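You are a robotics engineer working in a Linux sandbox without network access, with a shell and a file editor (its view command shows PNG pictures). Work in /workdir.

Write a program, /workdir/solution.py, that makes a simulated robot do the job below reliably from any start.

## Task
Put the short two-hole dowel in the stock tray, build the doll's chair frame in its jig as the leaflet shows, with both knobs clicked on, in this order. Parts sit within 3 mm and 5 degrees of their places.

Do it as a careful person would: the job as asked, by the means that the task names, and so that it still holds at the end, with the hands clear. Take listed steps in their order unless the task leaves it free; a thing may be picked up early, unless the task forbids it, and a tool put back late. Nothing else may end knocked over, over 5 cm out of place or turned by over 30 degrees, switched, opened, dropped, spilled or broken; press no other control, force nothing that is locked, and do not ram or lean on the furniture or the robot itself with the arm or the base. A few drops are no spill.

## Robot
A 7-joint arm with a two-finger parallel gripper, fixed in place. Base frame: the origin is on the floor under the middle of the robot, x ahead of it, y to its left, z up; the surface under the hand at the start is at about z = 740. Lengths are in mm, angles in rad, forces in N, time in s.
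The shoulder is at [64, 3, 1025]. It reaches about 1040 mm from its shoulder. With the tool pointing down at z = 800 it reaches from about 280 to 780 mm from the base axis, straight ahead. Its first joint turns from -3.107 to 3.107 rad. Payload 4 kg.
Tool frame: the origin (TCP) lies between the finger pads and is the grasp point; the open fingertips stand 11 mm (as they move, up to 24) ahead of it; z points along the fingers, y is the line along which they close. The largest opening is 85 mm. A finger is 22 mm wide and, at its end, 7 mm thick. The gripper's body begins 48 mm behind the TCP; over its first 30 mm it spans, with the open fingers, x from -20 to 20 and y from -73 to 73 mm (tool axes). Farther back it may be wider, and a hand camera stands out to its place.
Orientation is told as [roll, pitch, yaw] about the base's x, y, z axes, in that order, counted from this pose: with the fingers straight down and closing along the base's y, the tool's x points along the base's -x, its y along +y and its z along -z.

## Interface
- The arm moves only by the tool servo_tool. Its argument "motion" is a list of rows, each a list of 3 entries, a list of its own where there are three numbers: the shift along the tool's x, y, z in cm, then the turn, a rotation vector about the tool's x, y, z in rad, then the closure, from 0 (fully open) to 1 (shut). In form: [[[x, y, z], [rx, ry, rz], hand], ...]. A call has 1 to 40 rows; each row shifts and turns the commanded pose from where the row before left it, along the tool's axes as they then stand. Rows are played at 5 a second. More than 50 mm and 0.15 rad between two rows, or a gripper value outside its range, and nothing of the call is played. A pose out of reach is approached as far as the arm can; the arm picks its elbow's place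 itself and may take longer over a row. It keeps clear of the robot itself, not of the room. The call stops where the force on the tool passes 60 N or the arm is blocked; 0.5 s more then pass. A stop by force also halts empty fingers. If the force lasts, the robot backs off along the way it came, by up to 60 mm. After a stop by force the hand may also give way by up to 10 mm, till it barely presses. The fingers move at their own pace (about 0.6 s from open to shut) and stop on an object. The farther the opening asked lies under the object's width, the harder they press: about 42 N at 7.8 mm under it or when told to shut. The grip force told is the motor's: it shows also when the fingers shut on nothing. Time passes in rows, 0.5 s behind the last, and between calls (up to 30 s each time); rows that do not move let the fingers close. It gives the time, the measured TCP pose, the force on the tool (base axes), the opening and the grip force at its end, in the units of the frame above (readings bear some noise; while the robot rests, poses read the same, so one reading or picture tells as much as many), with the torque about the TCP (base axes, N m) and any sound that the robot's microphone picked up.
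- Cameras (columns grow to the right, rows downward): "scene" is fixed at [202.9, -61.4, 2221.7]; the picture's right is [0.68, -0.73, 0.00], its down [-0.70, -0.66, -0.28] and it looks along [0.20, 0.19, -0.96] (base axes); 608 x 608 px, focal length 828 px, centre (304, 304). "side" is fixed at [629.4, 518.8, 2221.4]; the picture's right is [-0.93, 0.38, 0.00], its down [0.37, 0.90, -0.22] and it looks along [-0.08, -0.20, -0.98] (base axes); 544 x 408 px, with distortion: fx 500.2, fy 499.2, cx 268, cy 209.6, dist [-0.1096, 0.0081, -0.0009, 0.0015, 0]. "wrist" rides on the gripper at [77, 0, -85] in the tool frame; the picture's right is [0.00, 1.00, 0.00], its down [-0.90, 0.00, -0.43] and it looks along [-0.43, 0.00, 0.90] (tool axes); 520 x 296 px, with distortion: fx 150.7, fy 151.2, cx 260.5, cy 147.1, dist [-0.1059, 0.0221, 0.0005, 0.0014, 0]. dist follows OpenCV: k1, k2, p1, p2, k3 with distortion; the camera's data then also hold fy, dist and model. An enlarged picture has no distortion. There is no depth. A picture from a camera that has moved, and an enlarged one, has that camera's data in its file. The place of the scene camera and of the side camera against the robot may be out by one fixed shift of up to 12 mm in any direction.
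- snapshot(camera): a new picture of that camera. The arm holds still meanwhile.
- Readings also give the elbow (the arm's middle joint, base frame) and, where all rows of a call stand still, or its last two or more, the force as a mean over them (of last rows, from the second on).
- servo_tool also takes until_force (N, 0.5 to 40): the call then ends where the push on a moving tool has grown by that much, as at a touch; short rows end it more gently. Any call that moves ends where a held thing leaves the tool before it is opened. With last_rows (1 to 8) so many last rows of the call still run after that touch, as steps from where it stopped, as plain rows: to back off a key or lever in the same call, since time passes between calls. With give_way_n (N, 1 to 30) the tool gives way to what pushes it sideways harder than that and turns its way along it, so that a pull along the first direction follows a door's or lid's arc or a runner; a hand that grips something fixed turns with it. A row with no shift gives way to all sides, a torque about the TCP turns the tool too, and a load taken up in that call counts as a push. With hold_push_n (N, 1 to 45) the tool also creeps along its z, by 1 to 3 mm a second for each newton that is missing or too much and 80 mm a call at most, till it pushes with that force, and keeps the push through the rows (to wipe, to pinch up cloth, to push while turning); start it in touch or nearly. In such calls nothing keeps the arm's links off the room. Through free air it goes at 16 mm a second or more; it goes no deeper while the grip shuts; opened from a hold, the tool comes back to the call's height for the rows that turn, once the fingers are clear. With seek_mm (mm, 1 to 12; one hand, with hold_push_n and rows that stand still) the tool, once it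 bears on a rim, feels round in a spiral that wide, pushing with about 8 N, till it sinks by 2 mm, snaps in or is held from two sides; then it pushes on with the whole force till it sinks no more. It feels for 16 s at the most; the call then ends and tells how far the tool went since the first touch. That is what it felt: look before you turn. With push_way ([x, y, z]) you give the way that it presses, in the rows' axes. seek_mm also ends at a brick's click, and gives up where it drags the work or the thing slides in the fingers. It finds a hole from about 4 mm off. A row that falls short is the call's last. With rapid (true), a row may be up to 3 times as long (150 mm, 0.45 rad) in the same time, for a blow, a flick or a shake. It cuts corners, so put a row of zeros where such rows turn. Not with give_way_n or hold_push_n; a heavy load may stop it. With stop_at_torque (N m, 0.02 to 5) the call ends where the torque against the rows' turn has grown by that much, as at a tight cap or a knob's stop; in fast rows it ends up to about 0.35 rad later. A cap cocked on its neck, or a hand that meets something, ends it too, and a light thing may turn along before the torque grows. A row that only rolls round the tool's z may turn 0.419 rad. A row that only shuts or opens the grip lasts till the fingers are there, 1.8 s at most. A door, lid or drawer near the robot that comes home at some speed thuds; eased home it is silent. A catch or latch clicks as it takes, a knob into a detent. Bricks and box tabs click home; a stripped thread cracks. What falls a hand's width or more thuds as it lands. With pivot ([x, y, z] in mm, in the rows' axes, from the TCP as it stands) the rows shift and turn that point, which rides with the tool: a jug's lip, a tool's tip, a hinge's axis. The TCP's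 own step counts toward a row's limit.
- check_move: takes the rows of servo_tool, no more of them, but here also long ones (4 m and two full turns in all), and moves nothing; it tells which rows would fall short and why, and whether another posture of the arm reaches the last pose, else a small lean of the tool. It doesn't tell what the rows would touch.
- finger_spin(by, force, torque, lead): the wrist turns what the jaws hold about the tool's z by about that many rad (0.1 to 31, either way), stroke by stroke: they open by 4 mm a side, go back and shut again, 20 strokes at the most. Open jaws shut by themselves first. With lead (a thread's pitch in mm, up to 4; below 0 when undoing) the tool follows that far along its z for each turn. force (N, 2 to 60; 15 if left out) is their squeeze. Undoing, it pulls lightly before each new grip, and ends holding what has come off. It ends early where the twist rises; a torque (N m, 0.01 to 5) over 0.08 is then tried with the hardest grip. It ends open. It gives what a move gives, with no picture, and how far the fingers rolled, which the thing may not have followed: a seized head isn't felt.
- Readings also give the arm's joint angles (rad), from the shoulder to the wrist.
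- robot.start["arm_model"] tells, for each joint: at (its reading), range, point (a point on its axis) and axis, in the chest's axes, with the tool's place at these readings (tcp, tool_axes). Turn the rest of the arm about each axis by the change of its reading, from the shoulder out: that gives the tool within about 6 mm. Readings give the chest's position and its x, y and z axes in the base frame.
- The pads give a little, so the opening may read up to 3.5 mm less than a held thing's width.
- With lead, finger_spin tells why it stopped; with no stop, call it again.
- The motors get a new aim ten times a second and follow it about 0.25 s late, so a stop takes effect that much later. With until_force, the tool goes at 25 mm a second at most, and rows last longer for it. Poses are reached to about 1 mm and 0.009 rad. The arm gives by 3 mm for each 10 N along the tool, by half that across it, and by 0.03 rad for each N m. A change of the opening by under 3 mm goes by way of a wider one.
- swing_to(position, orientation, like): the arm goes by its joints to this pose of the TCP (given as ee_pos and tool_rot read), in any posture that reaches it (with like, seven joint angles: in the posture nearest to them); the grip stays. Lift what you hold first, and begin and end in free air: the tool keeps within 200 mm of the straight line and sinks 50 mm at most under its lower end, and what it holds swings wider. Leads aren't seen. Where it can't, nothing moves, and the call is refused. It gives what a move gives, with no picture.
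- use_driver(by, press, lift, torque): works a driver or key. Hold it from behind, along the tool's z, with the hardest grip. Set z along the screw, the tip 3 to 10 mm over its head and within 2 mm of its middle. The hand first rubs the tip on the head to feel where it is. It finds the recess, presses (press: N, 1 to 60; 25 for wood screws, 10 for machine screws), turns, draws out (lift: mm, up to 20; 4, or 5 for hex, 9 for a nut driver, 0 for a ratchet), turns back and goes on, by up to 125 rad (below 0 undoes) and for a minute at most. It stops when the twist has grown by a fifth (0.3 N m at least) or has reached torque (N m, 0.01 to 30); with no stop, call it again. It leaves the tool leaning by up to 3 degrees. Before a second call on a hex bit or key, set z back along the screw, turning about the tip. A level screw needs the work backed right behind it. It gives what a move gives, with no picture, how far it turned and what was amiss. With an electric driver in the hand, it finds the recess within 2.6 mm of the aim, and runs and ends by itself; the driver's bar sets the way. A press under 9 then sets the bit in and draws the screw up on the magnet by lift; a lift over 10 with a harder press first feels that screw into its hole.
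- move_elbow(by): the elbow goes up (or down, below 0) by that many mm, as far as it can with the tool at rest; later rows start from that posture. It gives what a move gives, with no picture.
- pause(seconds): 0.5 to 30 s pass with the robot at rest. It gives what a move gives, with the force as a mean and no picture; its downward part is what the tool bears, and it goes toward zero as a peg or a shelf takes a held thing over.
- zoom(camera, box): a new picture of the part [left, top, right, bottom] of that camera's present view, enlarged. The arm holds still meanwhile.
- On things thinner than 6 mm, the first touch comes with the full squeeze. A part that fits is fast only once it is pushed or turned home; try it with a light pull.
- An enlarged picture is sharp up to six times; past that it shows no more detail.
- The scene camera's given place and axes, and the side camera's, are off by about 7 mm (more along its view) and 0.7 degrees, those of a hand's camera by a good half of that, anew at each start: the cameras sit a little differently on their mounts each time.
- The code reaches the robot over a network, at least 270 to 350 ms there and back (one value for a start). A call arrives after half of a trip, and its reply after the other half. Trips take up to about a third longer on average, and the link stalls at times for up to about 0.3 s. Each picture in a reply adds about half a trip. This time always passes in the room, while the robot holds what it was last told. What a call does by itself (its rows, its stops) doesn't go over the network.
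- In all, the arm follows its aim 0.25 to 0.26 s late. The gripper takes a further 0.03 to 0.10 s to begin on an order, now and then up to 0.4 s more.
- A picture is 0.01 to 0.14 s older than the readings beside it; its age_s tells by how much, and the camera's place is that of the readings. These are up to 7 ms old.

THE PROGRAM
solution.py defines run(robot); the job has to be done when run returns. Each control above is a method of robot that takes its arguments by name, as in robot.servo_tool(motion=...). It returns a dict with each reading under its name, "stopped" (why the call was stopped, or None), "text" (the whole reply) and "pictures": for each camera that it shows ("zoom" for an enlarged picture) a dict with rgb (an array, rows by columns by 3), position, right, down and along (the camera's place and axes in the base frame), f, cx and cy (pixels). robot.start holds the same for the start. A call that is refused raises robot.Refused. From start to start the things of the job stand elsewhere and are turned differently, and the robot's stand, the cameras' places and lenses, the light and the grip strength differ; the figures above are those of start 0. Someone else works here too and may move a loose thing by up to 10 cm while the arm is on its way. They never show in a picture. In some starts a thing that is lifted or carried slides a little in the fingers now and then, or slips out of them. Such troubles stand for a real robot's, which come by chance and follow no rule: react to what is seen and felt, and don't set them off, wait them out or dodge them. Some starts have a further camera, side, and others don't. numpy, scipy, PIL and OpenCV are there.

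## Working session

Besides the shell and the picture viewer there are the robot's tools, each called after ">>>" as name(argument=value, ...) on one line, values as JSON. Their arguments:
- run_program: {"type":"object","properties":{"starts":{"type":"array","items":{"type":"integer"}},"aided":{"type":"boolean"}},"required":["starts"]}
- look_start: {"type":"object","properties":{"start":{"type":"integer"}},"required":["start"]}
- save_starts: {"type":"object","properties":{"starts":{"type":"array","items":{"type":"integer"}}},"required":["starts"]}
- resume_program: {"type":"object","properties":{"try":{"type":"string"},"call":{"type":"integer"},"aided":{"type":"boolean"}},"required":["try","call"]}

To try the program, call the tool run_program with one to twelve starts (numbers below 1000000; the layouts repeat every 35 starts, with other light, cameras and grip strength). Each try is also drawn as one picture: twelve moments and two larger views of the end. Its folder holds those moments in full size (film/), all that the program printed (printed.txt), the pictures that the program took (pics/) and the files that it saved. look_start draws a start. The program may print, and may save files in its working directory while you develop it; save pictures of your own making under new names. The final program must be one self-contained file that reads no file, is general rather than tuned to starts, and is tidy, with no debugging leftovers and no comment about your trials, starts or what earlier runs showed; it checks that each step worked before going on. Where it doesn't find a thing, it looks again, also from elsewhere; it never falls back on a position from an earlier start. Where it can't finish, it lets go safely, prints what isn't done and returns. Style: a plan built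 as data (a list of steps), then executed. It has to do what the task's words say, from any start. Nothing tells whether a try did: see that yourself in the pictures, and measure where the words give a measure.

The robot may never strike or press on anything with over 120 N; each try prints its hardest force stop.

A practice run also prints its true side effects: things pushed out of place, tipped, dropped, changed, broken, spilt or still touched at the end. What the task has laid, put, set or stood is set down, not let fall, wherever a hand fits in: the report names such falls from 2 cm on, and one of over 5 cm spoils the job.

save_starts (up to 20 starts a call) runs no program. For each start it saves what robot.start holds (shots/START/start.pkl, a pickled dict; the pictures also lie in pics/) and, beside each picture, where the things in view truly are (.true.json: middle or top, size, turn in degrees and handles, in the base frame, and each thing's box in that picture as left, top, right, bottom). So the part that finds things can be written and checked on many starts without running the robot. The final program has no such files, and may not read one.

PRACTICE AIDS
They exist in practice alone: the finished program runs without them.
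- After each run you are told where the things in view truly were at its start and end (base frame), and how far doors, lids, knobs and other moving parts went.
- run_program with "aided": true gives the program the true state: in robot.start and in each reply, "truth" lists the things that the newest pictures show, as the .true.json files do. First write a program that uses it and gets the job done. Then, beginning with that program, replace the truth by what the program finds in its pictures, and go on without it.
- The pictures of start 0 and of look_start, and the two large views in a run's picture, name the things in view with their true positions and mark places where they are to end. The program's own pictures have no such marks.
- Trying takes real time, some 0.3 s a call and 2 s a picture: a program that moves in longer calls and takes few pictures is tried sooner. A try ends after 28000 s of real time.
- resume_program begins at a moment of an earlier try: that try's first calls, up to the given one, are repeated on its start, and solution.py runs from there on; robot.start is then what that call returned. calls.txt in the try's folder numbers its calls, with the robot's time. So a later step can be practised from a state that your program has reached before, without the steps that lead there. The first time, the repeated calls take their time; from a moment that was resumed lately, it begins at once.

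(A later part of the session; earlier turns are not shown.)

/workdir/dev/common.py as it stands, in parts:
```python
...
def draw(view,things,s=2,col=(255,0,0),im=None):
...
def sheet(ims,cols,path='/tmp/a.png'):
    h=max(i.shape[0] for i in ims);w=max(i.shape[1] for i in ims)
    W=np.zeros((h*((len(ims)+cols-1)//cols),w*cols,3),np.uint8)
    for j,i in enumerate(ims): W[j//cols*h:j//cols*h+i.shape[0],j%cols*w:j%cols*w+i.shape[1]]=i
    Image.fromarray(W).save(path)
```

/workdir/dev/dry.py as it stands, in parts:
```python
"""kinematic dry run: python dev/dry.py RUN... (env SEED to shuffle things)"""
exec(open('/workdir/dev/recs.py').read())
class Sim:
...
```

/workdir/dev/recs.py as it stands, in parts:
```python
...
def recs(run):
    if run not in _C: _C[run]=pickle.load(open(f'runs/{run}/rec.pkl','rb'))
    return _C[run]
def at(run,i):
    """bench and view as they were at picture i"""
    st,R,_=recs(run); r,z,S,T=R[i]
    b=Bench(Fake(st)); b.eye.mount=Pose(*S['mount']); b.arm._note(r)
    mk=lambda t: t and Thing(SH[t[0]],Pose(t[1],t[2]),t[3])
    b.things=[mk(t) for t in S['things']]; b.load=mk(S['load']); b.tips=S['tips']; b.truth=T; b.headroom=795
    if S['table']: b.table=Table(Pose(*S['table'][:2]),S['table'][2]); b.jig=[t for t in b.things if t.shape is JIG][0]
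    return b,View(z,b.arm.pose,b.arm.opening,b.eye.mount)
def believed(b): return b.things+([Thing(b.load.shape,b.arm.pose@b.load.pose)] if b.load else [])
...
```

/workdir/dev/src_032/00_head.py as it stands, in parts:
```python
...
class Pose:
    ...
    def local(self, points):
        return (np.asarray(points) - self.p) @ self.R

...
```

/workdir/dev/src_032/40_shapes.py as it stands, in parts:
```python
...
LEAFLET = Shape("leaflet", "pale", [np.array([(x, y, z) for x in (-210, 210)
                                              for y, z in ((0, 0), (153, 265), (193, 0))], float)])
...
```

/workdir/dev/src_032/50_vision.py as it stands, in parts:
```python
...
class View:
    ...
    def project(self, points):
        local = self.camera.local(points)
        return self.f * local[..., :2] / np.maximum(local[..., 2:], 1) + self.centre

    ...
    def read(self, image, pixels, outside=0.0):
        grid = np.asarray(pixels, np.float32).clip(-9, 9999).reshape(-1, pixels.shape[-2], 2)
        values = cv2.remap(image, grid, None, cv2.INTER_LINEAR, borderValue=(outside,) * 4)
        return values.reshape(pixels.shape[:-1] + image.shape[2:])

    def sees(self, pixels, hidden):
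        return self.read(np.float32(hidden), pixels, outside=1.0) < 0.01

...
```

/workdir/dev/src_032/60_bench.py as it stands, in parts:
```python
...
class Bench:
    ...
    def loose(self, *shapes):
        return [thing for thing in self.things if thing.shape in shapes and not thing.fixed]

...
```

```bash
cd /workdir; n=$(grep -n "second green" runs/032_start233/log.txt | head -1 | cut -d: -f1); sed -n "$n,\$p" runs/032_start233/log.txt | grep -v "travel  $\|travel  \[\|servo_tool 3 \|gone_from" | cut -c1-200 | head -90 | grep -v "swing_to.*0\.[0-9]  $"; cat > /tmp/t6.py <<'EOF'
exec(open('/workdir/dev/recs.py').read())
run='032_start233'; R=recs(run)[1]; true=np.array([750,387,751.])
b,_=at(run,len(R)-1); lf=b.loose(LEAFLET)[0]; print('table',b.table.pose.local(true),b.table.half,'leaflet',lf.pose.local(true))
ims=[]
for i in range(len(R)-18,len(R)):
    b,v=at(run,i); u=v.project(true)
    if v.sees(u[None],v.hidden)[0]:
        im=draw(v,believed(b),1); cv2.circle(im,tuple(u.astype(int)),14,(0,255,255),1); cv2.putText(im,str(i),(4,16),0,.6,(255,255,0),2); ims.append(im)
sheet(ims,3)
EOF
python /tmp/t6.py
```

```text
 771.5 #303  > carry_out  thread the second green bead on
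 771.5 #303    > attempt  thread the second green bead on
 771.5 #303      > fetch  thread the second green bead on
 771.5 #303        > picks  <green bead [580.9 -57.5 750.6]> fit [72] 89.0
 771.5 #303        < picks [70] 
 771.5 #303        > pick_up  [70] False
 771.5 #303          > take_hold  [70] False
 775.6 #304            . servo_tool 2  [ 441.3 -151.2 1052.1] F [ 0.3 -0.1  0. ] w 33.3 0.1  
 786.3 #306            < travel Hold(lean 30 roll 0 p[-4.5  0.  17.5] tilt 30 yroll -0 cost 3.3 q[ 0.1  0.9  0.   1.2  0.4  1.4 -2.4]) 
 787.7 #307            > confirm  <green bead [580.9 -57.5 750.6]>
 787.7 #308                . zoom rec 77
 787.7 #308              > measure  <green bead [580.9 -57.5 750.6]> 0
 787.7 #309                . zoom rec 78
 787.7 #309              < measure Fit([580.8 -57.1 750.6] ax[ -0.  -0. 100.] sup 1.00 n200) 
 790.3 #310            . servo_tool 4  [581.9 -53.7 811.3] F [ 0.   0.1 -0.7] w 33.3 0.1  
 793.1 #311            . servo_tool 10 {'until_force': 5} [583.5 -53.8 775.3] F [ 0.6 -0.7 -0.7] w 33.3 0.0  
 794.9 #312            . servo_tool 5 {'until_force': 4} [585.4 -52.8 769. ] F [-0.1  0.2 -0.7] w 33.3 0.1  
 794.9 #312            > measure  <green bead [580.8 -57.1 750.6]>
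 794.9 #313              . zoom rec 79
 794.9 #313            < measure Fit([581.2 -57.2 750.8] ax[ -0.  -0. 100.] sup 0.96 n237) 
 796.8 #314            . servo_tool 2  [585.3 -52.9 769. ] F [ 0.   0.1 -0.1] w 25.7 36.7  
 796.8 #314          < take_hold Hold(lean 30 roll 0 p[-4.5  0.  17.5] tilt 30 yroll -0 cost 3.3 q[ 0.1  0.9  0.   1.2  0.4  1.4 -2.4]) 
 799.4 #315          . servo_tool 9  [584.9 -53.6 849. ] F [-0.   0.1  0. ] w 25.7 36.4  
 799.4 #315        < pick_up True 
 799.4 #315      > fit_in  thread the second green bead on
 799.4 #315        > carry_to  [72] 89.0
 802.6 #316            . swing_to 0  [ 501.9  -56.3 1073.1] F [-0.1  0.9 -0.4] w 13.1 0.1 the held thing left the tool; the commanded pose is now the measured one {'heard': 'thud'}
 802.6 #316          ! travel a swing was stopped: the held thing left the tool; the commanded pose is now the measured one
 802.6 #316        ! carry_to a swing was stopped: the held thing left the tool; the commanded pose is now the measured one
 802.6 #316      ! fit_in a swing was stopped: the held thing left the tool; the commanded pose is now the measured one
 802.6 #316    ! attempt a swing was stopped: the held thing left the tool; the commanded pose is now the measured one
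 802.6 #316    > attempt  thread the second green bead on
 802.6 #316      > recover  thread the second green bead on
 804.0 #317        > let_go  30
 805.4 #318          . servo_tool 2  [ 502.   -56.1 1073.1] F [ 0.  -0.2 -0.1] w 33.3 0.1  
 807.2 #319          . servo_tool 5  [ 501.6  -56.  1104.4] F [-0.   0.1 -0. ] w 33.3 0.0  
 807.2 #319      > inspect  thread the second green bead on
 816.6 #321        > measure  <green bead [499.9 -62.3 897.6]> 0
 816.6 #322          . zoom rec 80
 816.6 #322        < measure Fit([502.1 -65.4 897.6] ax[  0.   0. 100.] sup 0.55 n75) 
 824.2 #324        > measure  <green bead [499.9 -62.3 897.6]> 0
 824.2 #325          . zoom rec 81
 824.2 #325        < measure Fit([499.1 -62.4 897.6] ax[  0.  -0. 100.] sup 0.10 n63) 
 824.2 #325      > look_for_lost  thread the second green bead on [499.9 -62.3 897.6]
 824.2 #325        > search_for  green bead [540.4 -59.7 824.1]
 829.8 #328          . zoom rec 82
 835.5 #331          . zoom rec 83
 854.0 #335          . zoom rec 84
 854.0 #335          > take_stock  [, , ] 
 863.3 #338          . zoom rec 85
 869.1 #341          . zoom rec 86
 874.5 #344          . zoom rec 87
 879.4 #347          . zoom rec 88
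 885.0 #350          . zoom rec 89
 889.4 #353          . zoom rec 90
 889.4 #353          > take_stock  [6] 
 898.0 #356          . zoom rec 91
 904.2 #359          . zoom rec 92
 908.9 #362          . zoom rec 93
 913.9 #365          . zoom rec 94
 919.1 #368          . zoom rec 95
 924.8 #371          . zoom rec 96
 924.8 #371          > take_stock  [6] 
 941.1 #375          . zoom rec 97
 947.3 #378          . zoom rec 98
 951.8 #381          . zoom rec 99
table [-539.15  163.91   11.42] [530. 350.] leaflet [-465.36   70.54   11.42]
```

View /tmp/a.png

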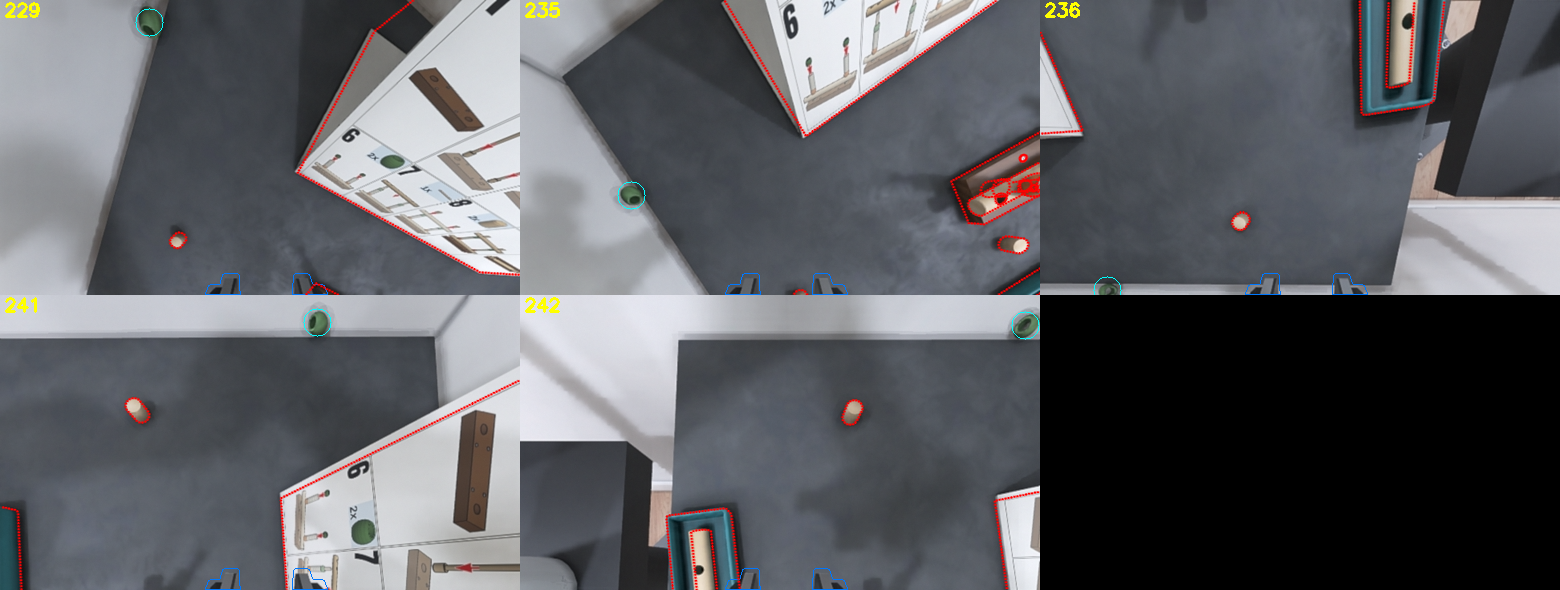

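```bash
cd /workdir; wc -l src/*.py; cat dev/build.sh
```

```text
  103 src/00_head.py
   62 src/10_kin.py
   97 src/20_room.py
  206 src/30_arm.py
  116 src/40_shapes.py
  501 src/50_vision.py
  307 src/60_bench.py
  210 src/70_plan.py
  428 src/80_job.py
 2030 total
cd /workdir; if [ "$1" = final ]; then cat src/*.py > solution.py; else cat src/*.py dev/log.py > solution.py; fi; python -m py_compile solution.py && wc -l solution.py
```

```bash
cd /workdir; cat src/00_head.py src/10_kin.py src/20_room.py src/30_arm.py
```

```text
"""Puts the two-hole dowel in the stock tray and builds the doll's chair frame in its jig.

The hand camera surveys the table and is calibrated on the jig. The job is a list of steps (PLAN).
Each step finds its part afresh, chooses a clear grip, measures the part in the fingers and checks
the result. Lengths are in mm, angles in rad.
"""
from contextlib import suppress
from dataclasses import dataclass, field, replace
from itertools import islice, product

import cv2
import numpy as np
from scipy import ndimage
from scipy.optimize import least_squares
from scipy.spatial.transform import Rotation

UP = np.array([0.0, 0.0, 1.0])
DEG = np.pi / 180


class Trouble(Exception):
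    """Something did not go as planned."""


# ---------------------------------------------------------------- geometry

def unit(v):
    v = np.asarray(v, float)
    return v / np.linalg.norm(v, axis=-1, keepdims=True)


def length(v):
    return np.linalg.norm(v, axis=-1)


def turn(rotvec):
    return Rotation.from_rotvec(rotvec).as_matrix()


def rotvec_of(matrix):
    return Rotation.from_matrix(matrix).as_rotvec()


def level(azimuth):
    return np.array([np.cos(azimuth), np.sin(azimuth), 0.0])


def azimuth_of(v):
    return np.arctan2(v[1], v[0])


def angle_between(a, b):
    return np.arccos(np.clip(unit(a) @ unit(b), -1, 1))


def frame_on(z, x=None):
    """A right-handed frame with this z axis and its x axis as near to x as can be."""
    z = unit(z)
    x = np.eye(3)[np.argmin(np.abs(z))] if x is None else x
    y = unit(np.cross(z, x))
    return np.column_stack([np.cross(y, z), y, z])


def hand_frame(azimuth, tilt):
    """Fingers tilted from straight down towards the azimuth; the camera is on that side too."""
    out = level(azimuth)
    return frame_on(np.sin(tilt) * out - np.cos(tilt) * UP, np.cos(tilt) * out + np.sin(tilt) * UP)


@dataclass
class Pose:
    p: np.ndarray
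    R: np.ndarray

    def __matmul__(self, other):
        return Pose(self.p + self.R @ other.p, self.R @ other.R)

    def inverse(self):
        return Pose(-self.R.T @ self.p, self.R.T)

    def place(self, local):
        return self.p + np.asarray(local) @ self.R.T

    def local(self, points):
        return (np.asarray(points) - self.p) @ self.R

    def shifted(self, by):
        return Pose(self.p + by, self.R)

    def swung(self, point, rotvec):
        return Pose(point, turn(rotvec)) @ self.shifted(-point)

    def towards(self, other, share):
        swing = rotvec_of(self.R.T @ other.R)
        return Pose(self.p + share * (other.p - self.p), self.R @ turn(share * swing))

    @property
    def axis(self):
        return self.R[:, 2]


END_FOR_END = Pose(np.zeros(3), np.diag([1.0, -1.0, -1.0]))


# ---------------------------------------------------------------- the arm's kinematics

class Kinematics:
    """Forward and inverse kinematics of many postures at once, from the robot's own arm model."""

    def __init__(self, start):
        model = start["arm_model"]
        chest = Pose(np.array(start["chest position"]), np.array(start["chest axes"]).T)
        self.points = chest.place(model["point"])
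        self.axes = unit(np.array(model["axis"]) @ chest.R.T)
        self.limits = np.array(model["range"])
        self.tool = chest @ Pose(np.array(model["tcp"]), np.array(model["tool_axes"]).T)
        links = [Pose(p[0], R[0]) for p, R in self._links(-np.array([model["at"]]))]
        self.points = np.array([link.place(p) for link, p in zip(links, self.points)])
        self.axes = np.array([link.R @ a for link, a in zip(links, self.axes)])
        self.tool = links[-1] @ self.tool
        self.shoulder = np.append(self.points[0, :2], self.points[1, 2])
        self.upper_arm, self.forearm = np.diff(self.points[[1, 3, 5], 2])
        self.reach = self.upper_arm + self.forearm
        self.wrist_in_tool = self.tool.local(self.points[5])

    def _links(self, q):
        p, R = np.zeros((len(q), 3)), np.tile(np.eye(3), (len(q), 1, 1))
        for point, axis, angle in zip(self.points, self.axes, q.T):
            step = turn(angle[:, None] * axis)
            p = p + np.einsum("nij,nj->ni", R, point - step @ point)
            R = R @ step
            yield p, R

    def forward(self, q):
        """The tool's places and axes, and the elbow's places."""
        links = list(self._links(q))
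        p, R = links[-1]
        return p + R @ self.tool.p, R @ self.tool.R, links[3][0] + links[3][1] @ self.points[3]

    def inverse(self, p, R, swivel, flip):
        """Elbow-up postures with the third joint at swivel and the wrist bent to the side flip."""
        wrist = p + R @ self.wrist_in_tool
        aim = wrist - self.shoulder
        a, b = self.upper_arm, self.forearm
        for _ in range(5):
            q4 = np.arccos(np.clip((length(aim) ** 2 - a * a - b * b) / (2 * a * b), -1, 1))
            x, y, z = b * np.sin(q4) * np.cos(swivel), -b * np.sin(q4) * np.sin(swivel), a + b * np.cos(q4)
            q2 = np.arccos(np.clip(aim[:, 2] / np.hypot(x, z), -1, 1)) - np.arctan2(x, z)
            q1 = np.arctan2(aim[:, 1], aim[:, 0]) - np.arctan2(y, x * np.cos(q2) + z * np.sin(q2))
            q = np.column_stack([q1, q2, np.broadcast_to(swivel, q1.shape), q4])
            shift, forearm = list(self._links(q))[-1]
            miss = wrist - shift - forearm @ self.points[5]
            aim = aim + miss
        M = forearm.transpose(0, 2, 1) @ R @ self.tool.R.T
        q = np.column_stack([q, -np.arctan2(flip * M[:, 1, 2], flip * M[:, 0, 2]),
                             flip * np.arccos(np.clip(M[:, 2, 2], -1, 1)),
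                             -np.arctan2(flip * M[:, 2, 1], -flip * M[:, 2, 0])])
        q[length(miss) > 3] = np.nan
        return q

    def slack(self, q):
        """How far each posture is from a joint's end, a stretched elbow and a straight wrist."""
        ends = np.minimum(q - self.limits[:, 0], self.limits[:, 1] - q).min(-1)
        return np.nan_to_num(np.minimum(ends, np.minimum(q[..., 3] - 0.15, np.abs(q[..., 5]))), nan=-1)


# ---------------------------------------------------------------- solids and the hand's shape

@dataclass
class Block:
    """A convex solid: the points on the inner side of all its planes."""
    normals: np.ndarray
    offsets: np.ndarray

    @classmethod
    def box(cls, pose, low, high):
        normals = np.vstack([pose.R.T, -pose.R.T])
        return cls(normals, normals @ pose.p + np.concatenate([high, np.negative(low)]))

    def cut(self, point, normal):
        return Block(np.vstack([self.normals, normal]), np.append(self.offsets, point @ normal))

    def distance(self, points):
        return (points @ self.normals.T - self.offsets).max(-1)


@dataclass
class Drum:
    """A cylinder about the pose's z axis."""
    pose: Pose
    radius: float
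    low: float
    high: float

    def distance(self, points):
        x, y, z = np.moveaxis(self.pose.local(points), -1, 0)
        side, end = np.hypot(x, y) - self.radius, np.maximum(z - self.high, self.low - z)
        return np.where((side > 0) & (end > 0), np.hypot(side, end), np.maximum(side, end))


def half_space(point, outward):
    return Block(np.array([outward]), np.array([point @ outward]))


MAX_OPENING = 85.0


def fingertip(opening):
    """How far the fingertips stand ahead of the TCP."""
    return 24 - 57 * (1 - np.sqrt(1 - ((opening / 2 - 6.7) / 57) ** 2))


def finger_boxes(opening):
    """Pad, finger and knuckle of both fingers, as pairs of corners in tool axes."""
    y, tip = opening / 2, fingertip(opening)
    boxes = [((-11, y, tip - 38), (11, y + 7, tip)),
             ((-8, y + 7, tip - 40), (8, y + 14, tip - 7)),
             ((-18, y + 2.5, tip - 56), (18, y + 31, tip - 39))]
    return boxes + [((a[0], -b[1], a[2]), (b[0], -a[1], b[2])) for a, b in boxes]


def box_skin(low, high, spacing, radius):
    ticks = [np.linspace(a, b, int(np.ceil((b - a) / spacing)) + 1) for a, b in zip(low, high)]
    points = np.array(list(product(*ticks)))
    points = points[(np.isclose(points, low) | np.isclose(points, high)).any(1)]
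    return np.column_stack([points, np.full(len(points), radius)])


HAND_BODY = np.vstack([
    box_skin((-19, -38, -103), (19, 38, -48), 13, 3),
    box_skin((-56, -17, -122), (-33, 17, -83), 12, 3),
    box_skin((64, -15, -117), (100, 15, -82), 12, 3),
    box_skin((36, -45, -167), (78, 45, -137), 15, 4),
    [(50, 0, -110, 12), (0, 0, -122, 43), (0, 0, -150, 44), (0, 0, -180, 44), (0, 0, -215, 48),
     (0, 0, -250, 58), (0, 0, -280, 68), (0, 0, -310, 72)]])


def hand_skin(opening):
    """Balls (x, y, z, radius) that outline the hand in tool axes."""
    knuckle, crank = np.array([opening / 2 + 25, fingertip(opening) - 48]), np.array([63, -80])
    links = [(x, side * y, z, 8) for y, z in np.linspace(knuckle, crank, 6)
             for x in (-8, 8) for side in (-1, 1)]
    return np.vstack([box_skin(low, high, 11, 0) for low, high in finger_boxes(opening)]
                     + [links, HAND_BODY])


def way_out(R):
    """The steepest way up in the plane of the pads: open fingers come and go along it."""
    return unit(UP - R[..., 2:, 1] * R[..., 1])


def clearance(p, R, skin, solids):
    """For each pose (p, R), the least distance between the skin and the solids."""
    points = p[:, None] + skin[:, :3] @ R.transpose(0, 2, 1)
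    reach = (length(skin[:, :3]) + skin[:, 3]).max() + 60
    least = np.full(len(p), 60.0)
    for solid in solids:
        near = solid.distance(p) < reach
        if near.any():
            least[near] = np.minimum(least[near], (solid.distance(points[near]) - skin[:, 3]).min(1))
    return least


# ---------------------------------------------------------------- moving the arm

DOWNWARD = np.diag([-1.0, 1.0, -1.0])
SWIVELS = (0.0, 0.5, -0.5, 1.0, -1.0)
JOINT_SLACK = 0.16
JOINT_WEIGHTS = np.array([1.5, 1.5, 1.0, 1.0, 0.6, 0.8, 0.5])
LINK_RADIUS = 65.0
TRAVEL_MARGIN = 22.0
EFFORT = 0.25  # the cost of one rad of weighted joint travel


class Arm:
    """The robot's motions, and the postures that make them possible."""

    def __init__(self, robot):
        self.robot = robot
        self.kin = Kinematics(robot.start)
        self.closure = 0.0
        self.sounds = []
        self._note(robot.start)
        self._take_aim()

    def _note(self, reply):
        self.reply = reply
        self.pose = Pose(np.array(reply["ee_pos"]),
                         Rotation.from_euler("xyz", reply["tool_rot"]).as_matrix() @ DOWNWARD)
        self.q = np.array(reply["joint angles"])
        self.opening = reply["grip_width"]
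        self.sounds.append(str(reply.get("heard", "")))
        return reply

    def _take_aim(self, afresh=True):
        """Estimates the commanded pose, which the tool reaches only roughly, as a mean of readings."""
        self.readings = 1 if afresh else self.readings + 1
        self.aim = self.pose if afresh else self.aim.towards(self.pose, 1 / self.readings)

    @property
    def force(self):
        return np.array(self.reply.get("mean force", self.reply["ft_force"]))

    def heard_a_click(self):
        return any("snap" in sound or "click" in sound for sound in self.sounds)

    def _path(self, goals, step, arc=0.1):
        """Rows that lead in straight lines through the goals, by step mm and arc rad at most."""
        rows = []
        for start, goal in zip([self.aim, *goals], goals):
            swing = rotvec_of(start.R.T @ goal.R)
            count = int(np.ceil(max(1, length(goal.p - start.p) / step, length(swing) / arc)))
            shift = (goal.p - start.p) / count / 10
            rows += [[(shift @ start.R @ turn(swing * i / count)).tolist(), (swing / count).tolist(), self.closure]
                     for i in range(count)]
        return rows

    def _still(self, count):
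        return [[[0, 0, 0], [0, 0, 0], self.closure]] * count

    def servo(self, rows, **options):
        """Plays the rows, and tells why they were stopped, if they were."""
        for first in range(0, len(rows), 40):
            try:
                self._note(self.robot.servo_tool(motion=rows[first:first + 40], **options))
            except self.robot.Refused as why:
                raise Trouble("a move was refused: %s" % why)
            if self.reply["stopped"]:
                self._take_aim()
                return self.reply["stopped"]
            for shift, swing, _ in rows[first:first + 40]:
                self.aim = self.aim @ Pose(10 * np.array(shift), turn(swing))
        return None

    def rest(self, rows=3):
        return self.servo(self._still(rows))

    def settle(self):
        """Lets the arm come to rest after a stop, and takes its bearings from there."""
        self.rest()
        self._take_aim()

    def grip(self, opening):
        self.closure = float(np.clip(1 - opening / MAX_OPENING, 0, 1))
        return self.servo(self._still(2))

    def move(self, *goals, step=30.0):
        """Straight lines through free air."""
        if self.servo(self._path(goals, step) + self._still(2)):
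            raise Trouble("a move was stopped: %s" % self.reply["stopped"])
        if length(self.pose.p - goals[-1].p) > 6:
            self._take_aim()
            raise Trouble("a move fell short")
        self._take_aim(afresh=False)

    def rock(self, point, axis, angle):
        """Swings the tool to and fro about an axis through the point, less and less."""
        swings = [self.aim.swung(point, share * angle * axis) for share in (1, -1, 0.5, -0.25, 0)]
        self.servo(self._path(swings, 30, 0.03))

    def feel(self, *goals, force, step):
        """Moves through the goals until the push has grown by force; tells whether it touched."""
        return bool(self.servo(self._path(goals, step), until_force=force))

    def postures(self, p, R):
        """For each path (a row of places p and axes R): its smoothest postures on either side of the wrist.

        Returns the path's index, the postures along it and a cost, for all that the arm can follow.
        """
        found = []
        for flip in (1, -1):
            q = np.array([self.kin.inverse(p.reshape(-1, 3), R.reshape(-1, 3, 3), swivel, flip)
                          for swivel in SWIVELS]).reshape(len(SWIVELS), *p.shape[:2], 7)
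            slack = self.kin.slack(q).min(-1)
            jump = np.nan_to_num(np.abs(np.diff(q, axis=2)), nan=9).max((2, 3), initial=0)
            cost = 3 * np.maximum(0, 0.6 - slack) + 0.6 * np.abs(SWIVELS)[:, None]
            cost[(slack < JOINT_SLACK) | (jump > 0.9)] = np.inf
            found += [(index, q[best, index], cost[best, index])
                      for index, best in enumerate(cost.argmin(0)) if np.isfinite(cost[best, index])]
        return found

    def effort(self, q, since=None):
        return length((q - (self.q if since is None else since)) * JOINT_WEIGHTS)

    def forearm_room(self, q, solids):
        """In each of the postures, the forearm's clearance from the solids and the hand's from the robot."""
        p, R, elbow = self.kin.forward(q)
        wrist = p + R @ self.kin.wrist_in_tool
        forearm = np.linspace(wrist, elbow, 5, axis=1)
        links = np.min([solid.distance(forearm).min(1) for solid in solids], axis=0) - LINK_RADIUS
        body = np.min(length(np.linspace(p, wrist, 4, axis=1)[..., :2] - self.kin.shoulder[:2]), axis=1) - 150
        return np.minimum(links, body)

    def room(self, q, skin, solids):
        """The clearance of hand, load and forearm in each of the postures."""
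        p, R, _ = self.kin.forward(q)
        return np.minimum(clearance(p, R, skin, solids), self.forearm_room(q, solids))

    def edge_away(self, skin, solids):
        """Shifts the hand out of a tight spot, on a straight line that brings it close to nothing else."""
        steps = np.arange(-60, 61, 20)
        shifts = np.array(list(product(steps, steps, (0, 30, 60))))
        p = self.aim.p + shifts[:, None] * np.linspace(0, 1, 5)[:, None]
        R = np.broadcast_to(self.aim.R, (*p.shape, 3))
        rooms = np.array([clearance(p.reshape(-1, 3), R.reshape(-1, 3, 3), skin, [solid]).reshape(p.shape[:2])
                          for solid in solids])
        safe = (rooms.min(2) >= np.minimum(rooms[..., 0] - 0.5, 8)).all(0)
        gain = np.minimum(rooms[..., -1], TRAVEL_MARGIN + 5).min(0) - length(shifts) / 10
        options = [index for index, _, _ in self.postures(p, R) if safe[index]]
        if options:
            self.move(self.aim.shifted(shifts[max(options, key=gain.__getitem__)]), step=12)

    def _sweep(self, a, b):
        ends = self.kin.forward(np.array([a, b]))[0]
        count = int(max(length(ends[1] - ends[0]) / 25, np.abs(b - a).max() / 0.08)) + 3
        return np.linspace(a, b, count)

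    def _above(self, q):
        """This posture raised at the shoulder or straight up by various amounts, each with a cost."""
        heights = np.array([70, 150, 230])
        p, R, _ = self.kin.forward(np.tile(q, (len(heights), 1)))
        lifted = self.kin.inverse(p + heights[:, None] * UP, R, q[2], np.sign(q[5]))
        return ([(q - angle * np.sign(q[1]) * np.eye(7)[1], 0.3 + angle) for angle in (0.12, 0.25, 0.4, 0.6)]
                + [(other, 0.3 + height / 450) for other, height in zip(lifted, heights)
                   if self.kin.slack(other) > JOINT_SLACK / 2 and np.abs(other - q).max() < 0.9])

    def route(self, goal, skin, solids):
        """Postures that lead to the goal posture, by way of raised ones as far as the room needs."""
        def room(a, b):
            return self.room(self._sweep(a, b), skin, solids).min()

        def exits(q, margin):
            least = min(margin, room(q, q) - 2)
            return [(q, 0, least)] * bool(least >= 8) + [
                (other, cost, margin) for other, cost in self._above(q) if room(q, other) >= least]

        for margin in (TRAVEL_MARGIN, 10):
            pairs = product(exits(self.q, margin), exits(goal, margin))
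            for (a, up, least_a), (b, down, least_b) in sorted(pairs, key=lambda pair: pair[0][1] + pair[1][1]):
                if room(a, b) >= min(least_a, least_b):
                    return [q for q, used in ((a, up), (b, down), (goal, True)) if used]
        return None

    def swing(self, route, goal):
        """Follows a route to the goal pose in hops short enough to stay near it; tells whether it got there."""
        pending, refusals = list(route), 0
        while pending and refusals < 4:
            p, R, _ = self.kin.forward(self._sweep(self.q, pending[0]))
            off_line = length(p - np.linspace(p[0], p[-1], len(p))).max()
            if off_line <= 150 and p[:, 2].min() >= min(p[0, 2], p[-1, 2]) - 35:
                if self._hop(Pose(p[-1], R[-1]) if pending[1:] else goal, pending[0]):
                    pending.pop(0)
                    continue
                refusals += 1
            pending.insert(0, (self.q + pending[0]) / 2)
        return not pending

    def _hop(self, pose, q):
        """Swings to the pose in about this posture; False if that is refused."""
        orientation = Rotation.from_matrix(pose.R @ DOWNWARD).as_euler("xyz")
        try:
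            self._note(self.robot.swing_to(position=pose.p.tolist(), orientation=orientation.tolist(), like=q.tolist()))
        except self.robot.Refused:
            return False
        self._take_aim()
        if self.reply["stopped"]:
            raise Trouble("a swing was stopped: %s" % self.reply["stopped"])
        return True
```

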